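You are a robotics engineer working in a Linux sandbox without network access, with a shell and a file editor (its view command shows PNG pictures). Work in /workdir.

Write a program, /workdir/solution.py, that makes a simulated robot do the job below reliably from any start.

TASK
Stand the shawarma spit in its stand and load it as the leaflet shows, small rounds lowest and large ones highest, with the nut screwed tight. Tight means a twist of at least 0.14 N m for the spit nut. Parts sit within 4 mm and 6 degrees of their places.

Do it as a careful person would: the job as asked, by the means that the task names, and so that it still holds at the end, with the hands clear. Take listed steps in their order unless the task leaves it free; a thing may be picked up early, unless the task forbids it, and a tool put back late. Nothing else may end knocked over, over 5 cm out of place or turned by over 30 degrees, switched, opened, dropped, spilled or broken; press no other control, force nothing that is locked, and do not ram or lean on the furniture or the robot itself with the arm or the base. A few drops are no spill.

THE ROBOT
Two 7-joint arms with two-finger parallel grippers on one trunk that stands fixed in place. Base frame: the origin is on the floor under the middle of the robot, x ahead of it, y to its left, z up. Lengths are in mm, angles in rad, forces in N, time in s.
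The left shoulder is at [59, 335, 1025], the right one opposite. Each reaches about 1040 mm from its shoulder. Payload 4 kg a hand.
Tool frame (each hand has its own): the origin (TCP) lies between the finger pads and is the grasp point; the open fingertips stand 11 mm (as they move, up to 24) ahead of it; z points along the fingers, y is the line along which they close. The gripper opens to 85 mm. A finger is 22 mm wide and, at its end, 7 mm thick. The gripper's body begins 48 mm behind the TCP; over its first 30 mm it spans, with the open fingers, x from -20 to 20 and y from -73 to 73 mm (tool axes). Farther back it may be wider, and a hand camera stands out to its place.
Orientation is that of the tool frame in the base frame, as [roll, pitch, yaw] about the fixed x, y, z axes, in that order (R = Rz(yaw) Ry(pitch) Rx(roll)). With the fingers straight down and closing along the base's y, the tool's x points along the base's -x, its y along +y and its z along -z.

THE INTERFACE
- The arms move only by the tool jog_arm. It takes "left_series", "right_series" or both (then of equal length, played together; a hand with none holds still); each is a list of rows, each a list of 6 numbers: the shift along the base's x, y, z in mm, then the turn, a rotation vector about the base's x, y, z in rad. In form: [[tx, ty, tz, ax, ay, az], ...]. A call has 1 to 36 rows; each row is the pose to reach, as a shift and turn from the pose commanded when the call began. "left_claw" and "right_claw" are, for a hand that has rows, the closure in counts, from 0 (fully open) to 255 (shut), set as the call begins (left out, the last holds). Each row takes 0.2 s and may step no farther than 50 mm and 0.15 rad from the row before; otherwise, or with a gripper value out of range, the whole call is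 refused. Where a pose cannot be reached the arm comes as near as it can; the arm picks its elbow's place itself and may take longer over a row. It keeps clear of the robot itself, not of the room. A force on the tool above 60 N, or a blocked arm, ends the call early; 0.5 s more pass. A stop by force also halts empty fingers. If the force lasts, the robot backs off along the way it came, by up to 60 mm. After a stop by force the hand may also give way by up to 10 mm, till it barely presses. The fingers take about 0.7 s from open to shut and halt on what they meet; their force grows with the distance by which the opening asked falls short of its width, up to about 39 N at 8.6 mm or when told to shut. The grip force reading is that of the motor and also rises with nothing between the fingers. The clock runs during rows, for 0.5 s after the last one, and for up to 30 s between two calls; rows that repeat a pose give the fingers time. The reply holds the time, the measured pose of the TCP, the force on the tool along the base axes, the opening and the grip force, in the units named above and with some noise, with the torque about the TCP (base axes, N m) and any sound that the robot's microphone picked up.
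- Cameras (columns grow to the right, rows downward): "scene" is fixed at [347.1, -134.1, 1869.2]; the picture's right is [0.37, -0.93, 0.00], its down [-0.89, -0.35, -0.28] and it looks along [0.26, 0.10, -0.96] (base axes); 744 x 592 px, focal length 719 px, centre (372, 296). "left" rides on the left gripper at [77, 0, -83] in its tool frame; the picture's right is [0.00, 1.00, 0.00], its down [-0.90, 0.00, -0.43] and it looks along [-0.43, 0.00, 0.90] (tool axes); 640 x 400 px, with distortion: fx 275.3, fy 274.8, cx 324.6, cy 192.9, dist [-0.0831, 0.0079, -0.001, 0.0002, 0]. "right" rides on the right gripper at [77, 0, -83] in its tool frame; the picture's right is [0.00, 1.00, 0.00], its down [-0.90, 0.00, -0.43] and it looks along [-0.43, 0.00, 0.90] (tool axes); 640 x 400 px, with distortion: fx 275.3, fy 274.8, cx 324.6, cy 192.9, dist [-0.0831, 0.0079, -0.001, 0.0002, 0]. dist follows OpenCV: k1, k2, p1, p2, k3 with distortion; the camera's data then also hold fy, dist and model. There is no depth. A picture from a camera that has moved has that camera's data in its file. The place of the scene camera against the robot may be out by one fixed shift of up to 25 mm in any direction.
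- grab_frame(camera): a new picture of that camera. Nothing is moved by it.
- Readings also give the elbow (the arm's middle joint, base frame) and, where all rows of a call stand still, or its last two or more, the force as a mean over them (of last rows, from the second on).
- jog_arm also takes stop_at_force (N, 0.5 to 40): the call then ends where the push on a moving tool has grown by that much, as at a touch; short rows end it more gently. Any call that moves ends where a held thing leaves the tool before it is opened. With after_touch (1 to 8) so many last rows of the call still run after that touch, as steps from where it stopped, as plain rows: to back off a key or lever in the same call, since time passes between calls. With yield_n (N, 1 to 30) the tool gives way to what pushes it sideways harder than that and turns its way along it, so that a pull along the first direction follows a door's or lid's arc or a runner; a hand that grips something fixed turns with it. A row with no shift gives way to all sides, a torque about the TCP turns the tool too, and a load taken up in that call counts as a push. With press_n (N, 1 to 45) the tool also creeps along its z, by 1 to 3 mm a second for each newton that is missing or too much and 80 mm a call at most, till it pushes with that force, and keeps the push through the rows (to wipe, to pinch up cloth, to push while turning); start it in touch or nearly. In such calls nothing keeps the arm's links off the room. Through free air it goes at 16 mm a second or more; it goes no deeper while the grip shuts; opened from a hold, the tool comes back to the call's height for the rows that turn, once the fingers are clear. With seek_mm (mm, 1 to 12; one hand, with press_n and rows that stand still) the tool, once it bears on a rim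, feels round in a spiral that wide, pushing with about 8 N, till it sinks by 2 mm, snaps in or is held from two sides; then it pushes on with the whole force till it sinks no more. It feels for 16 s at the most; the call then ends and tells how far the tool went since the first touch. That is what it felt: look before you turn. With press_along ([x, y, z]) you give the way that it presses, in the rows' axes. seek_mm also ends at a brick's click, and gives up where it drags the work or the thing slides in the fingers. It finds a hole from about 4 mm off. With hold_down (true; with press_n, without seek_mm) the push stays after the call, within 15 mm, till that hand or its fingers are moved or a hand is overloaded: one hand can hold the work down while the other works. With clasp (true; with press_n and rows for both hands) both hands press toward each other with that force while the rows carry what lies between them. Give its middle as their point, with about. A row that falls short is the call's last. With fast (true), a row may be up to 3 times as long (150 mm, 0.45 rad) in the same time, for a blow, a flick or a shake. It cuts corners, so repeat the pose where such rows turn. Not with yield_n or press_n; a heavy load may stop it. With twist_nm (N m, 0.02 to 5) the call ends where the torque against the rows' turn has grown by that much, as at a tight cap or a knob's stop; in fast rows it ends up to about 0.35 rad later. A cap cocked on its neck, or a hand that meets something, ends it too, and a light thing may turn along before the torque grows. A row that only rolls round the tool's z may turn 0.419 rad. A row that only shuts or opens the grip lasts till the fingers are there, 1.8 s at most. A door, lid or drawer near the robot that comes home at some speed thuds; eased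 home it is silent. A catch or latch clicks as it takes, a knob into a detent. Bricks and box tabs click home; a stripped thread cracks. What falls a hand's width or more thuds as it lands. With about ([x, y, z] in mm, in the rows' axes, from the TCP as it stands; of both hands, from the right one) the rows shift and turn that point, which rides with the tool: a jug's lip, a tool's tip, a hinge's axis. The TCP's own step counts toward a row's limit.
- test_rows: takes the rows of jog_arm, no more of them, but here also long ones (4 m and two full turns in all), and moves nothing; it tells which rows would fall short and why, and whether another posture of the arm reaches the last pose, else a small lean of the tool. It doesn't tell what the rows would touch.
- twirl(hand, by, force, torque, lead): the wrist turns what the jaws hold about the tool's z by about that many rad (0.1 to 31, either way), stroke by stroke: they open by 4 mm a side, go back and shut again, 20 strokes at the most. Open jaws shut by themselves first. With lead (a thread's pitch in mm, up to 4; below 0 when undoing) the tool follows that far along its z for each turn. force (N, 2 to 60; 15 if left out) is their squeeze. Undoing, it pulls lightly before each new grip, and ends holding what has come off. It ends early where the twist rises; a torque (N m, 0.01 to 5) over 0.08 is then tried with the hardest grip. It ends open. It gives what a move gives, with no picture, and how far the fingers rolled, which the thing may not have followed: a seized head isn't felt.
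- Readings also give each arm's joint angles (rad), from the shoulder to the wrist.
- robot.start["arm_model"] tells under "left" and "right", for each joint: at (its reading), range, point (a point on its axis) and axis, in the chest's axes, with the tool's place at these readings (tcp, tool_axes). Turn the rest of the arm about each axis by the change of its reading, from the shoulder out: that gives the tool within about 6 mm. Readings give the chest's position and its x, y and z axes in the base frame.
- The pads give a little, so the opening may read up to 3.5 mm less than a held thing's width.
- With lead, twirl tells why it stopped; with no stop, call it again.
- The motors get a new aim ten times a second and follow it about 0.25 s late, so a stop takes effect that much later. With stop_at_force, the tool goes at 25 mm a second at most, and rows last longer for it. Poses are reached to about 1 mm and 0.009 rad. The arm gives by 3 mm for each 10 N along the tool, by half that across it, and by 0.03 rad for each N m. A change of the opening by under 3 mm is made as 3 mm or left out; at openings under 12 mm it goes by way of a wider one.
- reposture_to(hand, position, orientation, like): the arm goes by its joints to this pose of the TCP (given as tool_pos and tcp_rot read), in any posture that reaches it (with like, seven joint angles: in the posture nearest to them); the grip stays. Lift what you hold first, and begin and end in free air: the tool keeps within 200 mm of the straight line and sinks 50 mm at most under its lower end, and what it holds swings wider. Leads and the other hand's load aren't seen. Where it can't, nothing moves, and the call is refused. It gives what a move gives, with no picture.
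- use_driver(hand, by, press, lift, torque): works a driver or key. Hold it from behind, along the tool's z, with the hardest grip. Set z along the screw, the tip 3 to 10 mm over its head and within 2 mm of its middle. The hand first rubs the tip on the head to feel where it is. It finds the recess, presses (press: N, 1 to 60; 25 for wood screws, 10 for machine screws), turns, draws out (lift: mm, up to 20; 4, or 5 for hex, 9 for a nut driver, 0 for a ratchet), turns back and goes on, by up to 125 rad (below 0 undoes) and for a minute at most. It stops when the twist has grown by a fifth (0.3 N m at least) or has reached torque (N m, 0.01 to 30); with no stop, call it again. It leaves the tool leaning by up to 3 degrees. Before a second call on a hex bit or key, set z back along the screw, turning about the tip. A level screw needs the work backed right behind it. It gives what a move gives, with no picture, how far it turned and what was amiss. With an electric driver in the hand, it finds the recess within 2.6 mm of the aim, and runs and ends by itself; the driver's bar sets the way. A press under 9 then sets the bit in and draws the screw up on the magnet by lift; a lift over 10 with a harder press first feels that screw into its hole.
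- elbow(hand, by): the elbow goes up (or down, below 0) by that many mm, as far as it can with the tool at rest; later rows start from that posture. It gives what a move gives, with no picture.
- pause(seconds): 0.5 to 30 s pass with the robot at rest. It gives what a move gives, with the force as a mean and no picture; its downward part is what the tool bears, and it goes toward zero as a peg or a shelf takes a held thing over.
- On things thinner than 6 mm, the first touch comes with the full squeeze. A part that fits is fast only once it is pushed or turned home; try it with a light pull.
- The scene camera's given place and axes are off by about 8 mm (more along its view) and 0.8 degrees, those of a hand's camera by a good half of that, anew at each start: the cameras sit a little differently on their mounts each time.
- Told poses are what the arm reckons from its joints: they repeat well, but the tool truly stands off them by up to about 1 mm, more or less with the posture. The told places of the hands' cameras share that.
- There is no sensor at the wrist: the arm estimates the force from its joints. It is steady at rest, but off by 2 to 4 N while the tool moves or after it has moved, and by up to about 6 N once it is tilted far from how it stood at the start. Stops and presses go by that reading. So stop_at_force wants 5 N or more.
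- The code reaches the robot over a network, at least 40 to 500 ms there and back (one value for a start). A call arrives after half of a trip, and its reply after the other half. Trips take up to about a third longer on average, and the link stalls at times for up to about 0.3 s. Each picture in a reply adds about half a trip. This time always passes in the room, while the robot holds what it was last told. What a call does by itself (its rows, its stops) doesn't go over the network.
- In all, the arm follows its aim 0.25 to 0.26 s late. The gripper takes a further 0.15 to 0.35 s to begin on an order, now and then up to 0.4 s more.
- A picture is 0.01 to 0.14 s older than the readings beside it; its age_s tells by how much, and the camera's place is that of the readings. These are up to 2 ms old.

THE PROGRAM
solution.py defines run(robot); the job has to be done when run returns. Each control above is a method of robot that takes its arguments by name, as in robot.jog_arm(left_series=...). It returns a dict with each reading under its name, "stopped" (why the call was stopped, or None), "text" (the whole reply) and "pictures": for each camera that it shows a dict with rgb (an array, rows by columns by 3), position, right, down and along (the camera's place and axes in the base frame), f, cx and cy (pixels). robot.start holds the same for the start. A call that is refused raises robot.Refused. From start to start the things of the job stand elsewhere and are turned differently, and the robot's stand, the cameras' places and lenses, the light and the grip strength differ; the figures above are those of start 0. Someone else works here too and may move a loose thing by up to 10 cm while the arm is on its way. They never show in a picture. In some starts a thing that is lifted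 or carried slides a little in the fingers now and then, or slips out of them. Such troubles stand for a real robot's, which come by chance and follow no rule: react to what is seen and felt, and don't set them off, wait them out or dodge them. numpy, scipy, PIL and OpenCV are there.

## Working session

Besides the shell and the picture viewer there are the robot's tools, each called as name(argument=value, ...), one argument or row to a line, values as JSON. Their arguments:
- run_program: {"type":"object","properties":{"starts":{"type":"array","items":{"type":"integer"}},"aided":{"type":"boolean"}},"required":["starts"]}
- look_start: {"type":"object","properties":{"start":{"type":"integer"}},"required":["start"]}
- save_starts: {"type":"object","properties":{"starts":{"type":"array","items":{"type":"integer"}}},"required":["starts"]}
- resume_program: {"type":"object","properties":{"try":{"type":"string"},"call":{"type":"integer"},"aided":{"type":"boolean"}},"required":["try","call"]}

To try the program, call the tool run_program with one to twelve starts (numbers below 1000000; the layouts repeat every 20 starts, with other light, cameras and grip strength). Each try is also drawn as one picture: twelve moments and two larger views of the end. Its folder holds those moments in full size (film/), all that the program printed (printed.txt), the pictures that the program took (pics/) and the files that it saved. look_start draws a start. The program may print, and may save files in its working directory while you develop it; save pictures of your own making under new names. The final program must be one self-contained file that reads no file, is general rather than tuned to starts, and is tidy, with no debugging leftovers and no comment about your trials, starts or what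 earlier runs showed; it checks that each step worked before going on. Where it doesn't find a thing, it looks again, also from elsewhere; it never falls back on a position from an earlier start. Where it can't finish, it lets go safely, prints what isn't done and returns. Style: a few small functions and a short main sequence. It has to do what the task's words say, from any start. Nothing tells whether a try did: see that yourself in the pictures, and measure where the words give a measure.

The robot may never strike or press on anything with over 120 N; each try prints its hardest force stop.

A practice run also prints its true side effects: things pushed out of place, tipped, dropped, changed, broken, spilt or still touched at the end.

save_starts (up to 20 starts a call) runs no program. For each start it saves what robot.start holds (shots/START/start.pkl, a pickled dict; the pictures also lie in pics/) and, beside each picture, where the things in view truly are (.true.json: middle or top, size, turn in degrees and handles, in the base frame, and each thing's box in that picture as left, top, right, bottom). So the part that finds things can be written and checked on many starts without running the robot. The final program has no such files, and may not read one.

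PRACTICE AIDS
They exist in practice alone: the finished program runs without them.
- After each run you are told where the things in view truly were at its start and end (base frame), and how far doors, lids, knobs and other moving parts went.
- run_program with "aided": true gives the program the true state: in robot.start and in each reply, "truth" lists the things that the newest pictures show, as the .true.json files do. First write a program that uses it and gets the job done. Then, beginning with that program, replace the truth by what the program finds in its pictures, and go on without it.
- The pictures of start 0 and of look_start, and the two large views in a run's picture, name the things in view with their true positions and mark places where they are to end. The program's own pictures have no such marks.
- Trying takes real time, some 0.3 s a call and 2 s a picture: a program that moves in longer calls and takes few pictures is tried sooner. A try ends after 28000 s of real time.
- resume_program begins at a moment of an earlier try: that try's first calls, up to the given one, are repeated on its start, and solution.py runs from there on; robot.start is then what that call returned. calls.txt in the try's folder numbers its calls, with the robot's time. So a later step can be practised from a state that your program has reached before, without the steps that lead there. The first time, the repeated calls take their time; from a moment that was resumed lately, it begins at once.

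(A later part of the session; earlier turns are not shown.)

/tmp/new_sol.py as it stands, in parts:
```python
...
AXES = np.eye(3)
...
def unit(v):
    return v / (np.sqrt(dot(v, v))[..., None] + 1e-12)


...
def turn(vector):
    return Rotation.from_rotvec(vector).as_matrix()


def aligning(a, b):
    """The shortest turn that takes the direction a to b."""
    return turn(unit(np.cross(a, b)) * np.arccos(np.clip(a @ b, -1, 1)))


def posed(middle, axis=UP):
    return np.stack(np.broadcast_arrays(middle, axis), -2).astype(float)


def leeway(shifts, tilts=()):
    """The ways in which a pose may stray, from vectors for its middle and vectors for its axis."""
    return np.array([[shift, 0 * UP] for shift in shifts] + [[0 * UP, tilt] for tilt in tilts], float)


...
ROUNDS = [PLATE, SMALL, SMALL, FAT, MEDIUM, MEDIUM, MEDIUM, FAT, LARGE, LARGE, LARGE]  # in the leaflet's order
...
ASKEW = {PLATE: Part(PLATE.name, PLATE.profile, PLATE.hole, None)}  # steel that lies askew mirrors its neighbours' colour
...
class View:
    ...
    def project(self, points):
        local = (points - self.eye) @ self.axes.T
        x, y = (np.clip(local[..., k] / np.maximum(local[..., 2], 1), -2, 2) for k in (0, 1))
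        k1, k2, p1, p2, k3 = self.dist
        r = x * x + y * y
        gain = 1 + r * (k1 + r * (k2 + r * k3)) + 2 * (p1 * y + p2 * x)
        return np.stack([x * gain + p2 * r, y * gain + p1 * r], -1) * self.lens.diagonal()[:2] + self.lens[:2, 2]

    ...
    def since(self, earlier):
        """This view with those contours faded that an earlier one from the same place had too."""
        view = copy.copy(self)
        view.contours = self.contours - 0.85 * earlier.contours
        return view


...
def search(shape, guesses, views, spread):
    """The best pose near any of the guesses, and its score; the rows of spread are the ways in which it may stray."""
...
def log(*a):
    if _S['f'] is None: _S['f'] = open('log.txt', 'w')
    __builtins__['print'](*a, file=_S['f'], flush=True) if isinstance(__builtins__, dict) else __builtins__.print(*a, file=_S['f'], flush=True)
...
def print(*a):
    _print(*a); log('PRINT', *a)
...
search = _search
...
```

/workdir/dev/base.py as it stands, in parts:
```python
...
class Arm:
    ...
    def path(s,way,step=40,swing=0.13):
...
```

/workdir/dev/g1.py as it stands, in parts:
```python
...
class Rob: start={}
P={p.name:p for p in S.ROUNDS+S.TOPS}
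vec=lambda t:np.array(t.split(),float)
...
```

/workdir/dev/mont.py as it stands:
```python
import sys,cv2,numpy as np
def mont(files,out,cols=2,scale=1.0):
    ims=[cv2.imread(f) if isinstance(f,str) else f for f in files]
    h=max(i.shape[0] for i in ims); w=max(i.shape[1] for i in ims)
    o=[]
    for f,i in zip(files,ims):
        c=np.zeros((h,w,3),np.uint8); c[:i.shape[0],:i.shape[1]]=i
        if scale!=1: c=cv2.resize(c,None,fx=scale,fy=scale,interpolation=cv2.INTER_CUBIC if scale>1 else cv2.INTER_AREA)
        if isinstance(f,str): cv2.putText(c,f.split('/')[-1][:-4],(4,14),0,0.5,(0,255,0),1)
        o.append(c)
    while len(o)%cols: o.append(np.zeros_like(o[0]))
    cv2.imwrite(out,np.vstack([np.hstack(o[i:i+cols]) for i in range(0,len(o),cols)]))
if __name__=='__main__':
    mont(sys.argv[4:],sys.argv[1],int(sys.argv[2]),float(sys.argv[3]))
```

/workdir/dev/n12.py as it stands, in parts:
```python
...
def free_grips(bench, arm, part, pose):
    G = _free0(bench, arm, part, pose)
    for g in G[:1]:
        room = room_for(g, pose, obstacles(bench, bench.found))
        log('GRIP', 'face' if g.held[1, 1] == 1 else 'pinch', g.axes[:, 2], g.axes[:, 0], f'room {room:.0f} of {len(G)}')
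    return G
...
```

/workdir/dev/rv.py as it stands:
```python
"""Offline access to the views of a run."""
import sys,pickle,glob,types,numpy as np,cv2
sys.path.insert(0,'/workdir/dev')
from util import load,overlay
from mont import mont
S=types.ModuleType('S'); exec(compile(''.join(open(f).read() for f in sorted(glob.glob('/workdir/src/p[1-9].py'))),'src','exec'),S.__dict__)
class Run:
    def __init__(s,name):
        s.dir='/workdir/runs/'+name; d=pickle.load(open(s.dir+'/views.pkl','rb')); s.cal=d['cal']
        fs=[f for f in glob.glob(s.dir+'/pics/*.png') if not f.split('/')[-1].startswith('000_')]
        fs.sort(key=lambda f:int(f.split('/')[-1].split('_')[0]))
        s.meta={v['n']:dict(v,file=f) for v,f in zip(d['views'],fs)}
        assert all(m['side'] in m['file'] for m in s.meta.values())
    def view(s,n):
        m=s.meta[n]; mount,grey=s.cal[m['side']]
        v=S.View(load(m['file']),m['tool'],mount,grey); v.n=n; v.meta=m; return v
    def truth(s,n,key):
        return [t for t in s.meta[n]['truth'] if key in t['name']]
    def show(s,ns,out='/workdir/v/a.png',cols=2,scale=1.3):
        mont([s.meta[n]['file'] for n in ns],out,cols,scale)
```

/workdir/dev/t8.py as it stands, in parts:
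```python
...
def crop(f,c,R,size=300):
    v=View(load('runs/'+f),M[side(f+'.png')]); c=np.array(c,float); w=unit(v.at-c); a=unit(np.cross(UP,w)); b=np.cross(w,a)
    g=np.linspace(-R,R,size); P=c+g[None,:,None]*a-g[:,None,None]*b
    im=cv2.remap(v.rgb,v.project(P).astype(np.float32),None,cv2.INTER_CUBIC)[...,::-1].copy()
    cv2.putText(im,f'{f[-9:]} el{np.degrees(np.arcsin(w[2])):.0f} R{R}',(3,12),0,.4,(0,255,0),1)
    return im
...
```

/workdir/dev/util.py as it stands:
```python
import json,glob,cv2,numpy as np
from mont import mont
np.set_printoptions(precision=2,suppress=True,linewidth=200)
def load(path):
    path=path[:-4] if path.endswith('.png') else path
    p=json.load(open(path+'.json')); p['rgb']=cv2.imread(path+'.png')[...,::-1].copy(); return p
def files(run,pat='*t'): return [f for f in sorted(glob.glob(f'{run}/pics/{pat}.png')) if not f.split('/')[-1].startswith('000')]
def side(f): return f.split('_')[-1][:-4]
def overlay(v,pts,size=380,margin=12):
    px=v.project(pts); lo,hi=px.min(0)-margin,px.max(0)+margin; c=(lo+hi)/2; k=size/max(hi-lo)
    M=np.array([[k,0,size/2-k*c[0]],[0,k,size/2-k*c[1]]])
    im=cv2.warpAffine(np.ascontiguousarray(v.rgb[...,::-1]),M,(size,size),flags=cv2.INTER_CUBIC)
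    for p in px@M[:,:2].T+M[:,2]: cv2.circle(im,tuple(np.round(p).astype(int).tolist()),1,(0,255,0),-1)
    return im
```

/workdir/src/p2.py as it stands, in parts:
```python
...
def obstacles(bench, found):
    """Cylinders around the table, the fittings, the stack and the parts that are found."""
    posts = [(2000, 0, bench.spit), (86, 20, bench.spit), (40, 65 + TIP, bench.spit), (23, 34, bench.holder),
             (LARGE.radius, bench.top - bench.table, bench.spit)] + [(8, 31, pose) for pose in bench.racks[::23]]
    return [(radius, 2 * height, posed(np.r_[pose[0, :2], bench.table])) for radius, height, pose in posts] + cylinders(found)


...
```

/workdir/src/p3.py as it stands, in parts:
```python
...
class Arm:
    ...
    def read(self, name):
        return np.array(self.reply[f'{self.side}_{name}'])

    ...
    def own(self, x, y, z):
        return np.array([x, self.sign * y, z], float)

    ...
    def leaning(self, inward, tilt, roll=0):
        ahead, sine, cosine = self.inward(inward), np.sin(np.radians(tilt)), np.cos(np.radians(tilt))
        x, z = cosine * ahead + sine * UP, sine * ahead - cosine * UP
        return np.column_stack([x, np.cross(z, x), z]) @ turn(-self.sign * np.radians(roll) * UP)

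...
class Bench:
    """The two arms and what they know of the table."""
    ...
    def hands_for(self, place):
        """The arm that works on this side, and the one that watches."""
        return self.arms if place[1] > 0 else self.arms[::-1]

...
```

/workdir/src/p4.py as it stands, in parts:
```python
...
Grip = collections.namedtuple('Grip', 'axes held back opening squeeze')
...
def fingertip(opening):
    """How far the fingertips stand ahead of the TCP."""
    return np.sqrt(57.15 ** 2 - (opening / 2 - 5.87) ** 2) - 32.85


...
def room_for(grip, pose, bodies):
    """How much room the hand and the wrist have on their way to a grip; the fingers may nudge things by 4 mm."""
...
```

```bash
cd /workdir; python3 dev/g1.py '03[1-5]_*' 2>&1 | cut -c1-200; grep -n "see \|found \|PRINT" runs/034_start115/log.txt | grep -i "plate" | cut -c1-200 | head -20
```

```text
031/5 small [ 753. -384.  818.] 79 face -- 26 face [ 7. -2. -7.] room 19
031/5 small [768. 295. 786.] 63 face OK 7 face [ 9.  2. -4.] room 11
031/5 mediu [ 642. -112.  760.] 18 pinch OK 47 pinch38 [ 5.  6. -6.] room 9
031/5 mediu [805. -85. 758.] 9 pinch OK 24 pinch45 [ 7.  1. -7.] room 11
031/5 large [ 804. -189.  773.] 23 pinch OK 26 pinch45 [ 4.  2. -9.] room 9
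031/5 large [819. 108. 764.] 15 pinch -- 19 pinch45 [ 5. -0. -8.] room 20
031/5 large [831. 114. 762.] 15 pinch OK 17 pinch45 [ 5. -1. -9.] room 23
031/6 small [751. 266. 804.] 56 face OK 9 face [10.  1. -2.] room 4
031/6 fat r [ 762. -319.  779.] 4 pinch OK 12 pinch45 [ 6. -4. -7.] room 3
031/6 mediu [ 749. -364.  779.] 3 pinch OK 60 pinch45 [ 7.  2. -7.] room 11
031/6 large [ 839. -229.  764.] 13 pinch OK 29 pinch45 [ 5.  2. -8.] room 19
031/6 large [751. 110. 775.] 5 pinch OK 39 pinch45 [ 7. -1. -7.] room 7
032/10 mediu [781. 272. 777.] 3 pinch OK 8 pinch31 [ 4.  4. -8.] room 5
032/10 mediu [ 840. -513.  747.] 2 pinch OK 40 pinch45 [ 7.  3. -7.] room 8
032/10 mediu [ 748. -188.  791.] 22 pinch OK 13 pinch31 [  1.   2. -10.] room 11
032/10 large [ 818. -272.  767.] 18 pinch OK 34 pinch45 [ 4.  2. -9.] room 18
032/10 large [830. 168. 766.] 16 pinch OK 21 pinch45 [ 5. -2. -9.] room 20
032/11 fat r [ 829. -312.  764.] 18 pinch -- 1 pinch45 [ 4. -3. -9.] room -1
032/4 fat r [ 698. -301.  768.] 21 pinch -- 56 pinch45 [ 9.  2. -4.] room 10
032/4 fat r [ 848. -114.  759.] 9 pinch -- 2 pinch31 [ 4.  1. -9.] room -1
032/7 fat r [ 742. -336.  787.] 71 face OK 8 face [ 8. -1. -5.] room 19
032/7 mediu [745. -62. 767.] 3 pinch -- 13 pinch38 [ 2.  6. -8.] room 9
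032/8 mediu [745. 209. 800.] 77 face -- 4 face [ 8.  1. -6.] room 22
032/8 fat r [768. 192. 797.] 85 face -- 4 face [ 7.  1. -7.] room 12
032/8 fat r [870. 248. 745.] 4 pinch OK 8 pinch38 [ 6.  3. -7.] room 5
032/8 large [757. 139. 776.] 3 pinch OK 49 pinch45 [ 5. -5. -7.] room 8
032/9 large [773. 224. 778.] 2 pinch -- 21 pinch45 [ 5.  5. -7.] room 9
032/9 large [768. 232. 777.] 2 none -- 19 pinch45 [ 5.  5. -7.] room 9
033/11 small [ 771. -281.  789.] 28 face -- 1 face [10. -3. -1.] room 3
033/12 foot  [ 782. -214.  799.] 83 none -- 8 face [ 7.  1. -7.] room 5
033/12 foot  [ 697. -229.  786.] 45 none -- 21 face [ 7.  3. -6.] room 34
033/13 small [ 761. -297.  790.] 63 face OK 8 face [ 8. -3. -5.] room 9
033/13 fat r [ 744. -340.  796.] 63 face -- 11 face [ 8. -3. -5.] room 26
033/13 mediu [589. 104. 751.] 1 pinch OK 47 pinch45 [ 7.  1. -7.] room 9
033/13 mediu [ 756. -508.  750.] 2 pinch OK 50 pinch45 [ 7.  1. -7.] room 11
033/13 mediu [725. -82. 767.] 7 pinch -- 21 pinch31 [ 0.  6. -8.] room 8
033/13 mediu [762. -83. 764.] 11 pinch -- 9 pinch45 [ 6.  4. -7.] room -1
033/4 small [782. 266. 802.] 58 face -- 1 face [10.  1. -1.] room -2
033/4 small [853. 284. 756.] 9 none -- 0 
033/7 small [758. 290. 791.] 35 face -- 26 face [ 9. -3. -2.] room 7
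033/7 mediu [870.  71. 748.] 3 pinch -- 0 
033/9 small [ 768. -306.  804.] 56 face OK 9 pinch55 [ 4. -1. -9.] room 8
033/9 small [670. 287. 755.] 12 pinch OK 55 pinch45 [ 8. -2. -5.] room 15
033/9 mediu [497. 323. 747.] 2 pinch OK 52 pinch45 [ 6. -3. -7.] room 4
033/9 fat r [758. 266. 777.] 4 pinch OK 21 pinch45 [ 6.  4. -7.] room 9
033/9 large [ 688. -301.  767.] 16 pinch OK 63 pinch45 [ 8.  3. -5.] room 9
033/9 large [806.  62. 759.] 11 pinch OK 21 pinch45 [ 6. -3. -8.] room 5
033/9 large [974. 375. 803.] 89 face -- 4 face [ 7.  0. -7.] room 85
033/9 large [960. 371. 837.] 85 face -- 5 face [ 7.  2. -7.] room 110
035/20 foot  [ 762. -132.  811.] 83 none -- 5 face [ 7.  1. -7.] room 49
035/21 small [ 739. -268.  803.] 58 face OK 18 face [10. -1. -1.] room 9
035/21 small [977. 117. 785.] 71 none -- 0 
035/21 small [976. 113. 794.] 81 none -- 0 
035/21 small [ 782. -225.  820.] 81 face -- 5 face [ 7.  1. -7.] room 48
035/22 small [741. 291. 788.] 28 face OK 20 face [ 9. -4. -2.] room 7
035/22 fat r [ 772. -281.  795.] 38 pinch OK 12 pinch55 [ 5. -2. -9.] room 7
035/22 mediu [812.  75. 755.] 7 none -- 0 
035/24 foot  [ 676. -206.  754.] 14 pinch OK 14 pinch38 [ 8.  2. -6.] room 3
035/24 mediu [754. 245. 800.] 63 face OK 9 face [ 9.  2. -4.] room 10
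035/24 mediu [ 753. -375.  799.] 87 face OK 6 face [ 7. -0. -7.] room 43
035/24 mediu [ 857. -172.  755.] 7 pinch -- 1 pinch55 [ 6. -4. -7.] room 1
035/25 mediu [756. 282. 793.] 22 face -- 20 face [ 9. -5. -1.] room 7
035/25 mediu [787. -53. 761.] 14 pinch -- 16 pinch45 [ 4.  5. -8.] room 5
035/25 mediu [802. -60. 759.] 11 pinch -- 17 pinch45 [ 5.  4. -8.] room 7
035/25 large [712. 199. 771.] 22 pinch OK 60 pinch45 [ 8. -4. -4.] room 10
035/26 small [771. 281. 789.] 29 face OK 3 face [10.  3. -1.] room 4
035/26 small [ 747. -292.  789.] 28 pinch OK 22 pinch45 [ 2.  3. -9.] room 11
035/26 mediu [761. 236. 802.] 85 face OK 9 face [ 7.  1. -7.] room 14
43:     found foot plate [ 761.4 -195.1  785.9] [0. 1. 0.]
72:     see find_again:519     foot plate [ 758.3 -194.1  785.9] [-0.02  1.   -0.01] score 0.35 [62, 63] 0.4s true [760.0, -194.0, 787.0] tilt 90 err [-1.7 -0.1 -1.1]
79:PRINT the foot plate slipped out of the fingers
104:     see on_stack:546       foot plate [691.3  -1.2 796.5] [0. 0. 1.] score 0.10 [76, 93] 0.7s true [837.0, -194.0, 753.0] tilt 15 err [-145.7  192.8   43.5]
123:     see find_fallen:496    foot plate [653.9 100.8 784. ] [-0.54  0.67 -0.51] score 0.16 [76, 78] 2.0s true [837.0, -194.0, 753.0] tilt 15 err [-183.1  294.8   31. ]
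124:     see find_fallen:497    foot plate [653.1  99.3 783.9] [-0.5   0.7  -0.51] score 0.34 [76, 78] 0.2s true [837.0, -194.0, 753.0] tilt 15 err [-183.9  293.3   30.9]
125:     see find_fallen:496    foot plate [ 837.8 -195.5  757.1] [ 0.3  -0.    0.96] score 0.46 [93, 95] 5.4s true [837.0, -194.0, 753.0] tilt 15 err [ 0.8 -1.5  4.1]
126:     see find_fallen:497    foot plate [ 837.8 -195.5  757.1] [ 0.3  -0.01  0.95] score 0.41 [93, 95] 0.3s true [837.0, -194.0, 753.0] tilt 15 err [ 0.8 -1.5  4.1]
130:     see find_again:514     foot plate [ 838.5 -195.   757.1] [ 0.3  -0.01  0.95] score 0.67 [111] 0.1s true [837.0, -194.0, 753.0] tilt 15 err [ 1.5 -1.   4.1]
134:PRINT the way to the foot plate is blocked
157:     see on_stack:546       foot plate [689.5  -7.4 801.6] [0. 0. 1.] score 0.09 [118, 135] 0.8s true [837.0, -194.0, 753.0] tilt 15 err [-147.5  186.6   48.6]
176:     see find_fallen:496    foot plate [684.6  35.7 807.6] [-0.98 -0.17  0.05] score 0.18 [118, 120] 1.7s true [837.0, -194.0, 753.0] tilt 15 err [-152.4  229.7   54.6]
177:     see find_fallen:497    foot plate [678.3  39.3 806.2] [-0.96 -0.2   0.19] score 0.11 [118, 120] 0.3s true [837.0, -194.0, 753.0] tilt 15 err [-158.7  233.3   53.2]
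178:     see find_fallen:496    foot plate [ 837.9 -195.5  756.2] [ 0.29 -0.    0.96] score 0.45 [135, 137] 6.7s true [837.0, -194.0, 753.0] tilt 15 err [ 0.9 -1.5  3.2]
179:     see find_fallen:497    foot plate [ 837.8 -195.5  756.4] [0.29 0.   0.96] score 0.39 [135, 137] 0.3s true [837.0, -194.0, 753.0] tilt 15 err [ 0.8 -1.5  3.4]
184:     see find_again:514     foot plate [ 838.9 -194.9  756.4] [0.29 0.   0.96] score 0.75 [155] 0.1s true [837.0, -194.0, 753.0] tilt 15 err [ 1.9 -0.9  3.4]
187:PRINT the way to the foot plate is blocked
210:     see on_stack:546       foot plate [691.1   3.4 801.4] [0. 0. 1.] score 0.10 [162, 179] 0.7s true [837.0, -194.0, 753.0] tilt 15 err [-145.9  197.4   48.4]
229:     see find_fallen:496    foot plate [546.6 590.6 804.5] [ 0.   -0.77 -0.64] score 0.19 [162, 164] 1.2s true [837.0, -194.0, 753.0] tilt 15 err [-290.4  784.6   51.5]
230:     see find_fallen:497    foot plate [548.7 591.6 804.8] [ 0.   -0.78 -0.63] score 0.64 [162, 164] 0.3s true [837.0, -194.0, 753.0] tilt 15 err [-288.3  785.6   51.8]
```

```bash
cd /workdir; cat > dev/g2.py <<'E'
# wider grip families on the cramped cases
exec(open('dev/g1.py').read().split('for d in sorted')[0])
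from scipy.spatial.transform import Rotation
def cases(pat):
  for d in sorted(glob.glob('runs/'+pat)):
    F=[];n=0;last=None;seen=[];L=open(d+'/log.txt').read().split('\n')
    for i,l in enumerate(L):
        m=re.match(r'\s+found (.*?) \[(.*?)\] \[(.*?)\]',l)
        if m:
            if last!=i-1: F=[]
            F.append((P[m[1]],S.posed(vec(m[2]),vec(m[3])))); last=i
        if l.startswith('LOADED'): n=int(l.split()[1])+1
        m=re.match(r'FALLEN (.*?) \[(.*?)\] \[(.*?)\] true',l) or re.match(r'\s+see find_fallen:497\s+(foot plate) \[( 837.8 -195.5  756.4)\] \[(.*?)\]',l)
        if m and not l.rstrip().endswith('rack'):
            part,pose=P[m[1]],S.posed(vec(m[2]),S.unit(vec(m[3])))
            if np.linalg.norm(pose[0,:2]-[690,0])<45 or any(np.linalg.norm(pose[0]-s)<9 for s in seen): continue
            seen.append(pose[0])
            b=S.Bench(Rob()); b.table=740; b.socket=S.posed([690,0,774]); b.holder=S.posed([625,170,744]); b.racks=racks; b.loaded=S.ROUNDS[:n]
            b.found=[f for f in F if np.linalg.norm(f[1][0]-pose[0])>32]
            yield d,b,part,pose
def pinch(arm,part,normal,inward,tilt,side):
    dip=S.turn(-side*arm.sign*np.radians(part.height/2-3)*arm.inward(inward))
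    axes,opening=S.aligning(S.UP,normal)@dip@arm.leaning(inward,tilt),part.radius+6
    middle=[-11,side*arm.sign*(opening/2+3.5),S.fingertip(opening)]+(min(8,part.height)-part.height/2)*normal@axes
    return S.Grip(axes,S.posed(middle,normal@axes),35*normal,opening,part.radius-11.5)
if __name__=='__main__':
  for d,b,part,pose in cases('03[1-5]_*'):
    arm=b.hands_for(pose[0])[0]; G=S.free_grips(b,arm,part,pose); bodies=S.obstacles(b,b.found)
    best=max([S.room_for(g,pose,bodies) for g in G]+[-9])
    if best>4 or pose[0,0]>950: continue
    normal=pose[1]*np.sign(pose[1,2]); print(d[5:],part.name,pose[0],normal*10,'best now',round(best))
    for side in (1,-1):
      for tilt in (20,31,45,55):
        row=[]
        for inward in range(-90,131,10):
            g=pinch(arm,part,normal,inward,tilt,side); w=np.linalg.norm(pose[0]-g.axes@(g.held[0]+310*S.AXES[2])-arm.own(*S.SHOULDER_JOINT))
            row.append('  .' if w>705 else f'{max(-9,min(9,S.room_for(g,pose,bodies))):3.0f}')
        print('   ',f'{side:2d}',tilt,''.join(row))
E
python3 dev/g2.py; python3 -c "print(' '*9+''.join(f'{i//10:3d}' for i in range(-90,131,10)))"
```

```text
031_start6 small round [751. 266. 804.] [-0.  8.  6.] best now 4
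     1 20  -7 -7 -7 -6 -7 -7 -7 -7 -7 -6 -7 -7 -7 -6  .  .  .  .  .  .  .  .  .
     1 31  -3 -3 -3 -5 -6 -7 -6 -7 -7 -7 -7 -6 -7 -7 -7  .  .  .  .  .  .  .  .
     1 45   4  4  3 -1 -3 -3 -4 -6 -6 -6 -7 -5 -7 -6 -6  .  .  .  .  .  .  .  .
     1 55   9  9  5  0 -3 -3 -3 -3 -4 -5 -6 -6 -6 -7 -7  .  .  .  .  .  .  .  .
    -1 20   .  .  . -7 -7 -7 -6 -7 -7 -6 -6 -7 -7 -6 -7 -7 -7 -7 -7  .  .  .  .
    -1 31   .  . -3 -4 -7 -5 -6 -7 -5 -7 -7 -6 -7 -7 -7 -6 -7 -7  .  .  .  .  .
    -1 45   .  3  2  1  0 -1 -2 -6 -5 -6 -6 -6 -7 -6 -7 -7 -7  .  .  .  .  .  .
    -1 55   .  9  9  8  5  1  1 -1 -3 -7 -4 -6 -6 -6 -7 -6 -7  .  .  .  .  .  .
031_start6 fat round [ 762. -319.  779.] [-1. -0. 10.] best now 4
     1 20   1  1  4  8  5 -0 -3 -3 -3 -6 -6 -4 -6 -4 -2  5  .  .  .  .  .  .  .
     1 31  -5 -6 -6 -4  4  1 -3 -3 -3 -5 -4 -6 -5 -5 -7 -4 -0  .  .  .  .  .  .
     1 45  -5 -6 -6 -5 -2  3 -2 -3 -3 -3 -3 -6 -6 -6 -6 -6 -6  .  .  .  .  .  .
     1 55  -9 -9 -6 -6 -4  4 -0 -3 -3 -3 -3 -7 -6 -7 -7 -7 -7  .  .  .  .  .  .
    -1 20   .  .  . -6 -6 -6 -7 -7 -6 -6 -6 -5 -4  7  9  9  9  8  8  7  6  4  .
    -1 31   .  . -7 -7 -6 -7 -7 -7 -6 -6 -6 -4  5  8  7  5  4  2  2  2  .  .  .
    -1 45   .  . -7 -7 -7 -7 -7 -7 -6 -7 -3  5  5  5 -2 -4 -5 -6 -4  .  .  .  .
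    -1 55   .  . -9 -9 -7 -7 -7 -7 -7 -7 -0  5  5 -1 -7 -6 -7 -7 -7  .  .  .  .
032_start11 fat round [ 829. -312.  764.] [ 3.  0. 10.] best now -1
     1 20   .  .  .  .  .  .  .  .  .  .  .  .  .  .  .  .  .  .  .  .  .  .  .
     1 31   .  .  .  .  .  .  . -5 -5  .  .  .  .  .  .  .  .  .  .  .  .  .  .
     1 45   .  .  .  . -7 -7 -1 -7 -7 -6 -6 -6 -6  .  .  .  .  .  .  .  .  .  .
     1 55   .  .  .  . -7 -7 -6 -6 -6 -6 -7 -7 -7 -7  .  .  .  .  .  .  .  .  .
    -1 20   .  .  .  .  .  .  .  .  .  .  .  .  .  .  .  .  .  .  .  .  .  .  .
    -1 31   .  .  .  .  .  .  .  .  .  . -6 -7 -6  .  .  .  .  .  .  .  .  .  .
    -1 45   .  .  .  .  .  . -7 -7 -7 -7 -7 -7  1 -5 -5  .  .  .  .  .  .  .  .
    -1 55   .  .  .  .  . -7 -7 -7 -6 -7 -6 -6 -5 -7 -5 -5  .  .  .  .  .  .  .
032_start4 fat round [ 848. -114.  759.] [ 1.  0. 10.] best now -1
     1 20   .  .  .  .  .  .  .  .  .  .  .  .  .  .  .  .  .  .  .  .  .  .  .
     1 31   .  .  .  .  .  .  .  . -4 -1 -1  .  .  .  .  .  .  .  .  .  .  .  .
     1 45   .  .  .  .  .  . -9 -9 -7 -6 -6 -7 -6 -6  .  .  .  .  .  .  .  .  .
     1 55   .  .  .  .  . -9 -9 -9 -7 -7 -7 -7 -6 -7 -6  .  .  .  .  .  .  .  .
    -1 20   .  .  .  .  .  .  .  .  .  .  .  .  .  .  .  .  .  .  .  .  .  .  .
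    -1 31   .  .  .  .  .  .  .  .  .  .  .  1 -3 -3  .  .  .  .  .  .  .  .  .
    -1 45   .  .  .  .  .  .  .  . -9 -9  5 -7 -7 -7 -5 -7  .  .  .  .  .  .  .
    -1 55   .  .  .  .  .  .  . -9 -9 -9  2 -7 -7 -7 -7 -7 -7  .  .  .  .  .  .
033_start11 small round [ 771. -281.  789.] [-0. -5.  9.] best now 3
     1 20   7  3 -2 -3 -3 -3 -6 -7 -7 -7 -7 -7 -7 -7 -7  .  .  .  .  .  .  .  .
     1 31   9  4 -3 -3 -3 -3 -3 -6 -7 -6 -7 -7 -7 -7 -7 -6  .  .  .  .  .  .  .
     1 45   6  5 -2 -3 -3 -3 -3 -3 -6 -7 -7 -7 -7 -7 -7 -7  .  .  .  .  .  .  .
     1 55  -4 -4 -5 -4 -3 -3 -3 -3 -5 -7 -7 -7 -7 -7 -7 -7  .  .  .  .  .  .  .
    -1 20   .  .  .  6  6  1 -2 -3 -3 -3 -2 -4 -5 -4 -6 -5 -7 -6 -5 -7  .  .  .
    -1 31   .  .  9  9  6  0 -3 -3 -3 -3 -3 -6 -4 -6 -6 -5 -6 -6 -6  .  .  .  .
    -1 45   .  .  2 -3 -7 -6 -4 -4 -4 -3 -4 -6 -3 -6 -7 -7 -7 -7  .  .  .  .  .
    -1 55   .  . -6 -5 -6 -7 -5 -7 -4 -3 -4 -5 -4 -4 -6 -7 -7 -7  .  .  .  .  .
033_start13 medium round [762. -83. 764.] [ 1. -2. 10.] best now -1
     1 20   .  .  . -3 -2 -2 -1 -2 -2 -2 -3 -1 -2  4  .  .  .  .  .  .  .  .  .
     1 31   .  .  . -9 -9 -9 -9 -2 -3 -2 -2 -1 -2 -1 -5 -4  .  .  .  .  .  .  .
     1 45   .  .  . -9 -9 -9 -9 -7 -3 -3 -3 -1 -3 -3 -7 -7 -6  .  .  .  .  .  .
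     1 55   .  .  . -9 -9 -9 -9 -9 -6 -2 -3 -3 -3 -6 -6 -7 -7  .  .  .  .  .  .
    -1 20   .  .  .  .  .  .  .  . -9 -9 -9 -9 -9 -9 -9 -9 -9 -6  3  9  .  .  .
    -1 31   .  .  .  .  .  . -9 -9 -9 -9 -9 -9 -9 -9 -9 -9 -9 -3  8  .  .  .  .
    -1 45   .  .  .  .  .  . -9 -9 -9 -9 -9 -9 -9 -9 -9 -9 -9 -1 -2  .  .  .  .
    -1 55   .  .  .  .  . -9 -9 -9 -9 -9 -9 -9 -9 -9 -9 -9 -7 -6 -5  .  .  .  .
033_start4 small round [782. 266. 802.] [-0.  8.  5.] best now -2
     1 20  -7 -7 -7 -7 -6 -7 -7 -7 -7 -7 -7 -7  .  .  .  .  .  .  .  .  .  .  .
     1 31  -4 -4 -7 -7 -6 -7 -7 -7 -7 -7 -7 -7 -7 -7  .  .  .  .  .  .  .  .  .
     1 45   2  0 -4 -7 -7 -6 -7 -7 -7 -7 -7 -7 -7 -7  .  .  .  .  .  .  .  .  .
     1 55   9  8  1 -3 -5 -6 -7 -7 -7 -7 -7 -7 -7 -7 -8  .  .  .  .  .  .  .  .
    -1 20   .  .  .  .  . -7 -7 -7 -7 -7 -7 -7 -7 -6 -7 -7 -7  .  .  .  .  .  .
    -1 31   .  .  . -7 -6 -7 -7 -6 -7 -7 -7 -7 -7 -7 -7 -6 -6  .  .  .  .  .  .
    -1 45   .  . -2 -6 -7 -5 -7 -7 -7 -6 -7 -7 -7 -7 -7 -7 -7  .  .  .  .  .  .
    -1 55   .  .  6  3 -1 -5 -5 -6 -7 -7 -7 -7 -7 -7 -7 -7  .  .  .  .  .  .  .
033_start4 small round [853. 284. 756.] [ 1.  0. 10.] best now -9
     1 20   .  .  .  .  .  .  .  .  .  .  .  .  .  .  .  .  .  .  .  .  .  .  .
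     1 31   .  .  .  .  . -7 -7 -7 -6 -7 -7  .  .  .  .  .  .  .  .  .  .  .  .
     1 45   .  .  .  . -6 -7 -7 -7 -7 -7 -7 -7 -7 -7  .  .  .  .  .  .  .  .  .
     1 55   .  .  .  . -7 -7 -7 -7 -7 -7 -7 -7 -7 -6  .  .  .  .  .  .  .  .  .
    -1 20   .  .  .  .  .  .  .  .  .  .  .  .  .  .  .  .  .  .  .  .  .  .  .
    -1 31   .  .  .  .  .  .  .  . -4 -3 -3 -7 -7 -6 -7  .  .  .  .  .  .  .  .
    -1 45   .  .  .  .  .  . -7 -7 -7 -4 -7 -7 -7 -7 -7 -7  .  .  .  .  .  .  .
    -1 55   .  .  .  .  . -9 -7 -7 -7 -5 -7 -6 -7 -7 -7 -7  .  .  .  .  .  .  .
033_start7 medium round [870.  71. 748.] [-0.  0. 10.] best now -9
     1 20   .  .  .  .  .  .  .  .  .  .  .  .  .  .  .  .  .  .  .  .  .  .  .
     1 31   .  .  .  .  .  . -9 -9 -4 -7 -7 -6  .  .  .  .  .  .  .  .  .  .  .
     1 45   .  .  .  .  . -9 -9 -9 -6 -7 -7 -7 -7 -7 -7  .  .  .  .  .  .  .  .
     1 55   .  .  .  .  . -9 -9 -9 -9 -7 -7 -7 -7 -7 -7  .  .  .  .  .  .  .  .
    -1 20   .  .  .  .  .  .  .  .  .  .  .  .  .  .  .  .  .  .  .  .  .  .  .
    -1 31   .  .  .  .  .  .  .  .  .  . -9 -0  8  2 -7 -6  .  .  .  .  .  .  .
    -1 45   .  .  .  .  .  .  .  . -9 -9 -9 -6 -4 -6 -7 -7 -7  .  .  .  .  .  .
    -1 55   .  .  .  .  .  .  . -9 -9 -9 -9 -9 -3 -7 -7 -7 -7  .  .  .  .  .  .
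034_start115 foot plate [ 838. -196.  756.] [ 3.  0. 10.] best now -9
     1 20   .  .  .  .  .  .  .  .  .  .  .  .  .  .  .  .  .  .  .  .  .  .  .
     1 31   .  .  .  .  .  .  .  .  .  .  .  .  .  .  .  .  .  .  .  .  .  .  .
     1 45   .  .  .  .  .  . -7 -7 -6 -2 -6 -7 -6 -7  .  .  .  .  .  .  .  .  .
     1 55   .  .  .  .  . -9 -7 -7 -7 -2 -7 -7 -7 -7 -6  .  .  .  .  .  .  .  .
    -1 20   .  .  .  .  .  .  .  .  .  .  .  .  .  .  .  .  .  .  .  .  .  .  .
    -1 31   .  .  .  .  .  .  .  .  .  .  .  .  .  .  .  .  .  .  .  .  .  .  .
    -1 45   .  .  .  .  .  .  . -6 -5 -5 -7 -6 -7 -7 -7  .  .  .  .  .  .  .  .
    -1 55   .  .  .  .  .  . -9 -7 -5 -5 -6 -7 -7 -7 -7 -7  .  .  .  .  .  .  .
035_start22 medium round [812.  75. 755.] [-0. -1. 10.] best now -9
     1 20   .  .  .  .  . -9 -9 -9 -9 -6 -6 -7  .  .  .  .  .  .  .  .  .  .  .
     1 31   .  .  .  .  . -9 -9 -9 -9 -6 -7 -7 -7 -7 -7  .  .  .  .  .  .  .  .
     1 45   .  .  .  .  . -9 -9 -9 -9 -6 -7 -7 -7 -7 -7 -7  .  .  .  .  .  .  .
     1 55   .  .  .  .  . -9 -9 -9 -9 -6 -7 -7 -7 -7 -7 -7 -7  .  .  .  .  .  .
    -1 20   .  .  .  .  .  .  .  .  .  .  . -9 -9 -9 -9 -9 -9 -9  .  .  .  .  .
    -1 31   .  .  .  .  .  .  .  . -9 -9 -9 -9 -9 -9 -9 -9 -9 -7 -6  .  .  .  .
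    -1 45   .  .  .  .  .  .  . -9 -9 -9 -9 -9 -9 -9 -9 -9 -7 -7 -7  .  .  .  .
    -1 55   .  .  .  .  .  .  . -9 -9 -9 -9 -9 -9 -9 -9 -8 -7 -7 -7  .  .  .  .
035_start24 foot plate [ 676. -206.  754.] [-2. -0. 10.] best now 3
     1 20   5  4  5 -3 -9 -9 -9 -9 -8 -3  6 -1 -2 -3 -3 -7 -7 -7 -3 -2 -4 -5 -4
     1 31   4  5  5 -0 -8 -9 -9 -9 -9 -6  2  2 -3 -3 -3 -3 -7 -7 -6 -7 -5 -6 -7
     1 45  -5  5  5  3 -6 -9 -9 -9 -9 -9 -2  0 -1 -2 -2 -1 -1 -6 -5 -7 -7 -7  .
     1 55  -9  5  5 -7 -8 -9 -9 -9 -9 -9 -7 -3 -0 -3 -3 -3 -3 -3 -7 -7 -7  .  .
    -1 20   0  1 -3 -1  4  9  8  8  9  9  9  9  8  6  4  4  5  4  5  5  4  4 -0
    -1 31  -9 -6 -5  1  7  8  7  8  9  9  9  9  8  6  4  4  5  5  4 -1 -0  2 -3
    -1 45  -9 -9 -3  4  7  9  9  9  9  8  6  4  8  6  4  4  5  5  5 -3 -7 -5 -7
    -1 55   . -9 -9  5  6  4 -4 -3 -4 -6 -8  3  1  1  1  1  0 -1 -1 -3 -6 -7  .
035_start24 medium round [ 857. -172.  755.] [ 1.  0. 10.] best now 1
     1 20   .  .  .  .  .  .  .  .  .  .  .  .  .  .  .  .  .  .  .  .  .  .  .
     1 31   .  .  .  .  .  . -7 -7 -6 -4 -7  .  .  .  .  .  .  .  .  .  .  .  .
     1 45   .  .  .  .  . -9 -5 -7 -6 -6 -6 -7 -7 -7  .  .  .  .  .  .  .  .  .
     1 55   .  .  .  .  . -9  1 -7 -7 -7 -7 -7 -7 -7 -7  .  .  .  .  .  .  .  .
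    -1 20   .  .  .  .  .  .  .  .  .  .  .  .  .  .  .  .  .  .  .  .  .  .  .
    -1 31   .  .  .  .  .  .  .  .  .  .  9  9  9 -1 -6  .  .  .  .  .  .  .  .
    -1 45   .  .  .  .  .  .  . -9  1  9  9  9 -1 -6 -7 -7  .  .  .  .  .  .  .
    -1 55   .  .  .  .  .  .  . -9 -0  9  9  5 -5 -7 -7 -7 -7  .  .  .  .  .  .
035_start26 small round [771. 281. 789.] [-0.  5.  9.] best now 4
     1 20  -1 -3 -7 -6 -7 -7 -6 -7 -7 -7 -7 -7 -6 -6 -7  .  .  .  .  .  .  .  .
     1 31   9  4 -2 -3 -5 -6 -5 -7 -7 -6 -7 -7 -7 -7 -6  .  .  .  .  .  .  .  .
     1 45   9  5 -2 -3 -3 -5 -6 -6 -6 -7 -7 -6 -7 -7 -7 -7  .  .  .  .  .  .  .
     1 55   2  3 -2 -3 -3 -3 -5 -6 -7 -7 -6 -6 -7 -7 -7 -6  .  .  .  .  .  .  .
    -1 20   .  .  . -5 -7 -7 -6 -5 -6 -6 -5 -7 -7 -7 -7 -7 -7 -7 -6 -7  .  .  .
    -1 31   .  .  4  2  0 -2 -4 -7 -7 -7 -7 -6 -7 -7 -7 -7 -7 -7 -7  .  .  .  .
    -1 45   .  .  9  8  5 -1 -2 -3 -7 -6 -7 -7 -6 -7 -7 -7 -7 -7  .  .  .  .  .
    -1 55   .  .  1  1  0 -3 -3 -2 -5 -6 -7 -7 -7 -6 -7 -7 -7 -3  .  .  .  .  .
          -9 -8 -7 -6 -5 -4 -3 -2 -1  0  1  2  3  4  5  6  7  8  9 10 11 12 13
```

```bash
cd /workdir; grep -n "see \|PRINT" runs/035_start20/log.txt | grep -i "plate" | cut -c1-200 | sed -n 2,14p; grep -n "see \|PRINT" runs/033_start12/log.txt | grep -i "plate" | cut -c1-200 | head -12; python3 - <<'E'
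import sys; sys.path.insert(0,'dev')
from rv import *
r=Run('035_start20'); ns=[n for n,m in r.meta.items() if 'survey' in m['where'] and m['side']=='right'][7:14]
from PIL import Image
W=Image.new('RGB',(400*4,400*2))
for i,n in enumerate(ns):
    v=r.view(n); p=v.project(np.array([777,-159,788.])); 
    W.paste(Image.fromarray(v.rgb).crop((p[0]-60,p[1]-60,p[0]+60,p[1]+60)).resize((400,400),Image.LANCZOS),((i%4)*400,(i//4)*400))
W.save('v/a.png')
E
```

```text
82:PRINT DROP 0 foot plate 111
105:     see on_stack:546       foot plate [687.5   6.1 804.2] [0. 0. 1.] score 0.11 [77, 94] 0.8s true [777.0, -159.0, 788.0] tilt 80 err [-89.5 165.1  16.2]
124:     see find_fallen:496    foot plate [623.6 192.3 767.3] [ 0.77 -0.15 -0.61] score 0.14 [77, 79] 2.2s true [777.0, -159.0, 788.0] tilt 80 err [-153.4  351.3  -20.7]
125:     see find_fallen:497    foot plate [623.8 191.4 768.7] [ 0.78 -0.28 -0.56] score 0.25 [77, 79] 0.5s true [777.0, -159.0, 788.0] tilt 80 err [-153.2  350.4  -19.3]
126:     see find_fallen:496    foot plate [ 754.  -133.   818.4] [-0.08  0.97  0.22] score 0.32 [94, 96] 7.6s true [777.0, -159.0, 788.0] tilt 80 err [-23.   26.   30.4]
127:     see find_fallen:497    foot plate [ 751.  -134.1  817.1] [-0.12  0.98  0.14] score 0.54 [94, 96] 0.5s true [777.0, -159.0, 788.0] tilt 80 err [-26.   24.9  29.1]
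129:PRINT the foot plate is not to be seen
150:     see on_stack:546       foot plate [690.1  -1.1 797.6] [0. 0. 1.] score 0.11 [111, 128] 1.6s true [777.0, -159.0, 788.0] tilt 80 err [-86.9 157.9   9.6]
169:     see find_fallen:496    foot plate [656.2 173.4 764.3] [-0.22  0.67 -0.71] score 0.16 [111, 113] 4.2s true [777.0, -159.0, 788.0] tilt 80 err [-120.8  332.4  -23.7]
170:     see find_fallen:497    foot plate [655.8 174.1 761.4] [-0.26  0.63 -0.73] score 0.22 [111, 113] 0.4s true [777.0, -159.0, 788.0] tilt 80 err [-121.2  333.1  -26.6]
171:     see find_fallen:496    foot plate [ 757.8 -132.2  814.8] [ 0.04 -0.98 -0.17] score 0.31 [128, 130] 7.0s true [777.0, -159.0, 788.0] tilt 80 err [-19.2  26.8  26.8]
172:     see find_fallen:497    foot plate [ 754.4 -133.5  816.2] [ 0.09 -0.99 -0.15] score 0.53 [128, 130] 0.4s true [777.0, -159.0, 788.0] tilt 80 err [-22.6  25.5  28.2]
174:PRINT the foot plate is not to be seen
109:     see find_fallen:496    foot plate [651.4 100.1 801. ] [ 0.16 -0.88  0.44] score 0.15 [61, 63] 1.9s true [760.0, -194.0, 787.0] tilt 90 err [-108.6  294.1   14. ]
110:     see find_fallen:497    foot plate [656.4  94.3 787.4] [ 0.15 -0.88  0.44] score 0.41 [61, 63] 0.4s true [760.0, -194.0, 787.0] tilt 90 err [-103.6  288.3    0.4]
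111:     see find_fallen:496    foot plate [678.9 -51.2 804.7] [ 0.98 -0.13 -0.12] score 0.22 [78, 80] 9.5s true [760.0, -194.0, 787.0] tilt 90 err [-81.1 142.8  17.7]
112:     see find_fallen:497    foot plate [677.1 -49.  805.2] [ 0.97 -0.18 -0.17] score 0.16 [78, 80] 0.3s true [760.0, -194.0, 787.0] tilt 90 err [-82.9 145.   18.2]
165:     see find_fallen:496    foot plate [619.4 162.7 767.8] [-0.67 -0.27 -0.69] score 0.16 [106, 108] 4.8s true [760.0, -194.0, 787.0] tilt 90 err [-140.6  356.7  -19.2]
166:     see find_fallen:497    foot plate [619.2 165.7 764.4] [-0.67 -0.42 -0.62] score 0.27 [106, 108] 0.5s true [760.0, -194.0, 787.0] tilt 90 err [-140.8  359.7  -22.6]
167:     see find_fallen:496    foot plate [ 781.6 -212.   797.2] [ 0.06 -0.99 -0.13] score 0.41 [123, 125] 4.5s true [760.0, -194.0, 787.0] tilt 90 err [ 21.6 -18.   10.2]
168:     see find_fallen:497    foot plate [ 781.5 -214.2  798.7] [ 0.02 -0.99 -0.13] score 0.60 [123, 125] 0.4s true [760.0, -194.0, 787.0] tilt 90 err [ 21.5 -20.2  11.7]
223:     see find_fallen:496    foot plate [623.6 180.6 770.2] [-0.79  0.15  0.59] score 0.16 [154, 156] 0.7s true [762.0, -194.0, 788.0] tilt 90 err [-138.4  374.6  -17.8]
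224:     see find_fallen:497    foot plate [622.7 181.  770.9] [-0.81  0.17  0.56] score 0.25 [154, 156] 0.5s true [762.0, -194.0, 788.0] tilt 90 err [-139.3  375.   -17.1]
225:     see find_fallen:496    foot plate [ 694.9 -229.6  786.4] [-0.65  0.15 -0.74] score 0.61 [171, 173] 11.2s true [762.0, -194.0, 788.0] tilt 90 err [-67.1 -35.6  -1.6]
226:     see find_fallen:497    foot plate [ 696.7 -228.7  786.4] [-0.7   0.13 -0.7 ] score 0.47 [171, 173] 0.3s true [762.0, -194.0, 788.0] tilt 90 err [-65.3 -34.7  -1.6]
```

View /workdir/v/a.png

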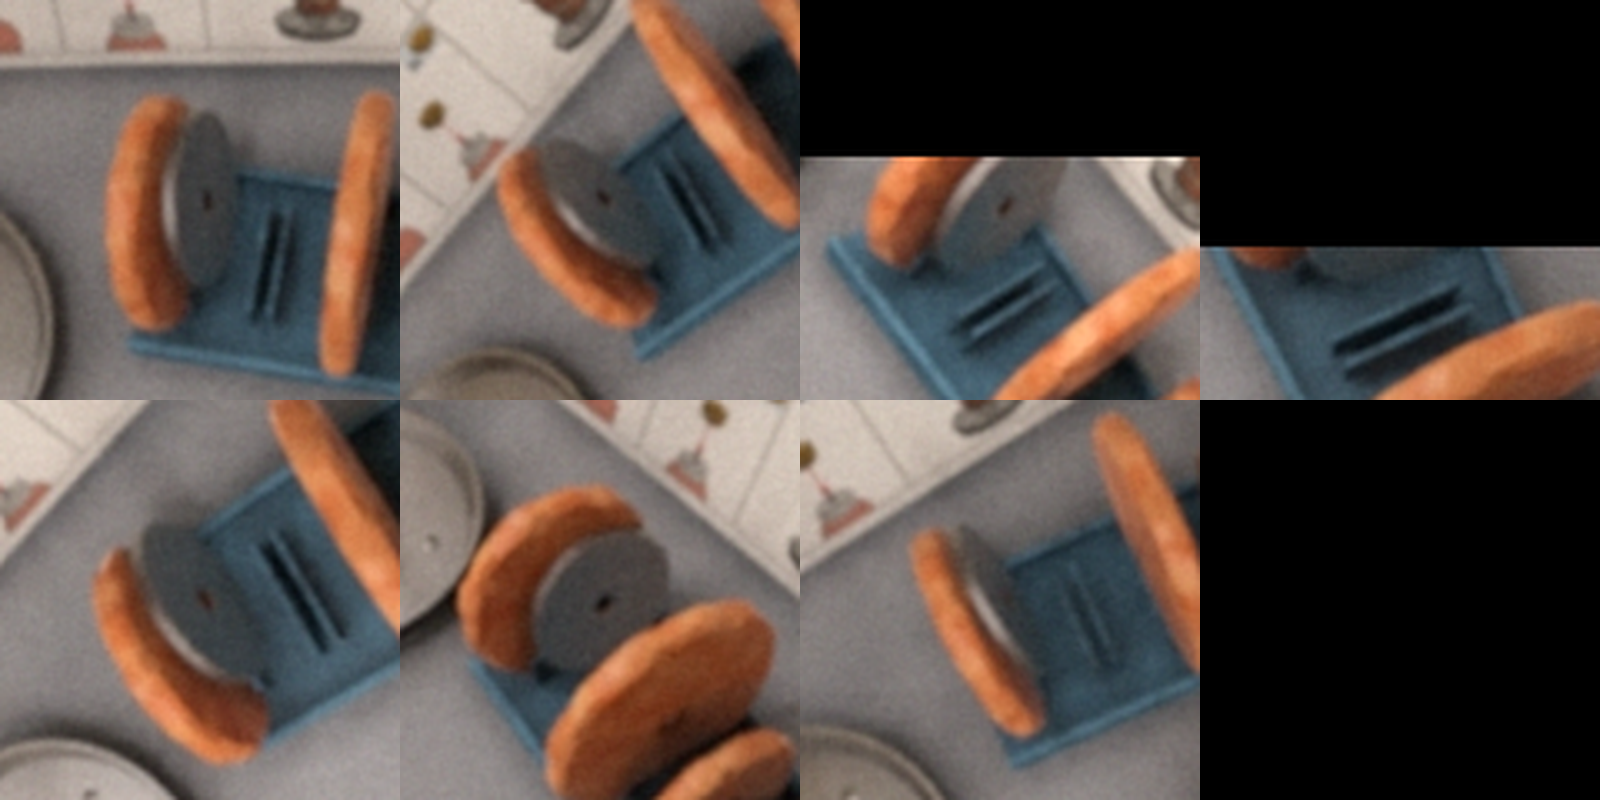

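```bash
cd /workdir; cat > dev/g3.py <<'E'
import sys; sys.path.insert(0,'dev')
from rv import *
np.set_printoptions(precision=2,suppress=True,linewidth=200)
r=Run('035_start20'); allv=[n for n,m in r.meta.items() if 'survey' in m['where'] and m['side']=='right']
first=[r.view(n) for n in allv[:7]]
for k in (1,2,3):
    views=[r.view(n) for n in allv[7*k:7*k+7]]; sh=S.ASKEW[S.PLATE]; spread=S.leeway(3*S.AXES,0.07*S.AXES)
    g=S.posed([777,-159,788.],S.unit(np.array([0,1,-0.17])))
    for gg in (g,S.posed(g[0],g[1]*[1,1,-1])):
        p,s=S.search(sh,gg[None],[v.since(f) for v,f in zip(views,first)],spread); p2,s2=S.search(sh,p[None],views,spread/2); print(p.ravel(),round(s,2),p2.ravel(),round(s2,2))
E
python3 dev/g3.py; grep -n "found" runs/035_start20/log.txt | sed -n 16,24p
```

```text
[ 777.25 -158.52  786.88    0.02    1.     -0.03] 0.25 [ 776.73 -159.3   788.76   -0.01    0.98   -0.19] 0.38
[ 776.42 -159.45  789.11   -0.      1.     -0.04] 0.22 [ 776.72 -159.35  789.05   -0.01    0.98   -0.19] 0.38
[ 776.3  -159.55  789.47   -0.01    0.98   -0.18] 0.27 [ 776.24 -159.63  789.6    -0.01    0.98   -0.19] 0.42
[ 776.34 -159.31  789.37    0.      1.     -0.01] 0.25 [ 776.35 -159.56  789.61   -0.01    0.98   -0.19] 0.39
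[ 776.08 -159.36  788.91    0.02    1.     -0.07] 0.27 [ 776.02 -159.74  789.91   -0.01    0.98   -0.19] 0.4
[ 776.07 -159.73  789.49    0.01    1.     -0.03] 0.22 [ 776.11 -159.69  789.75   -0.01    0.98   -0.19] 0.39
110:     found fat round [ 759.6 -332.6  793.7] [0. 1. 0.]
111:     found large round [ 759.9 -240.   808.7] [0. 1. 0.]
112:     found small round [759.3 286.2 788.7] [0. 1. 0.]
113:     found small round [ 760.  -287.4  788.7] [0. 1. 0.]
114:     found medium round [758.3 239.8 798.7] [0. 1. 0.]
115:     found large round [758.7 331.9 808.7] [0. 1. 0.]
116:     found large round [759.3 147.9 808.7] [0. 1. 0.]
117:     found medium round [ 760.  -378.5  798.7] [0. 1. 0.]
118:     found medium round [ 758.8 -142.5  798.7] [0. 1. 0.]
```

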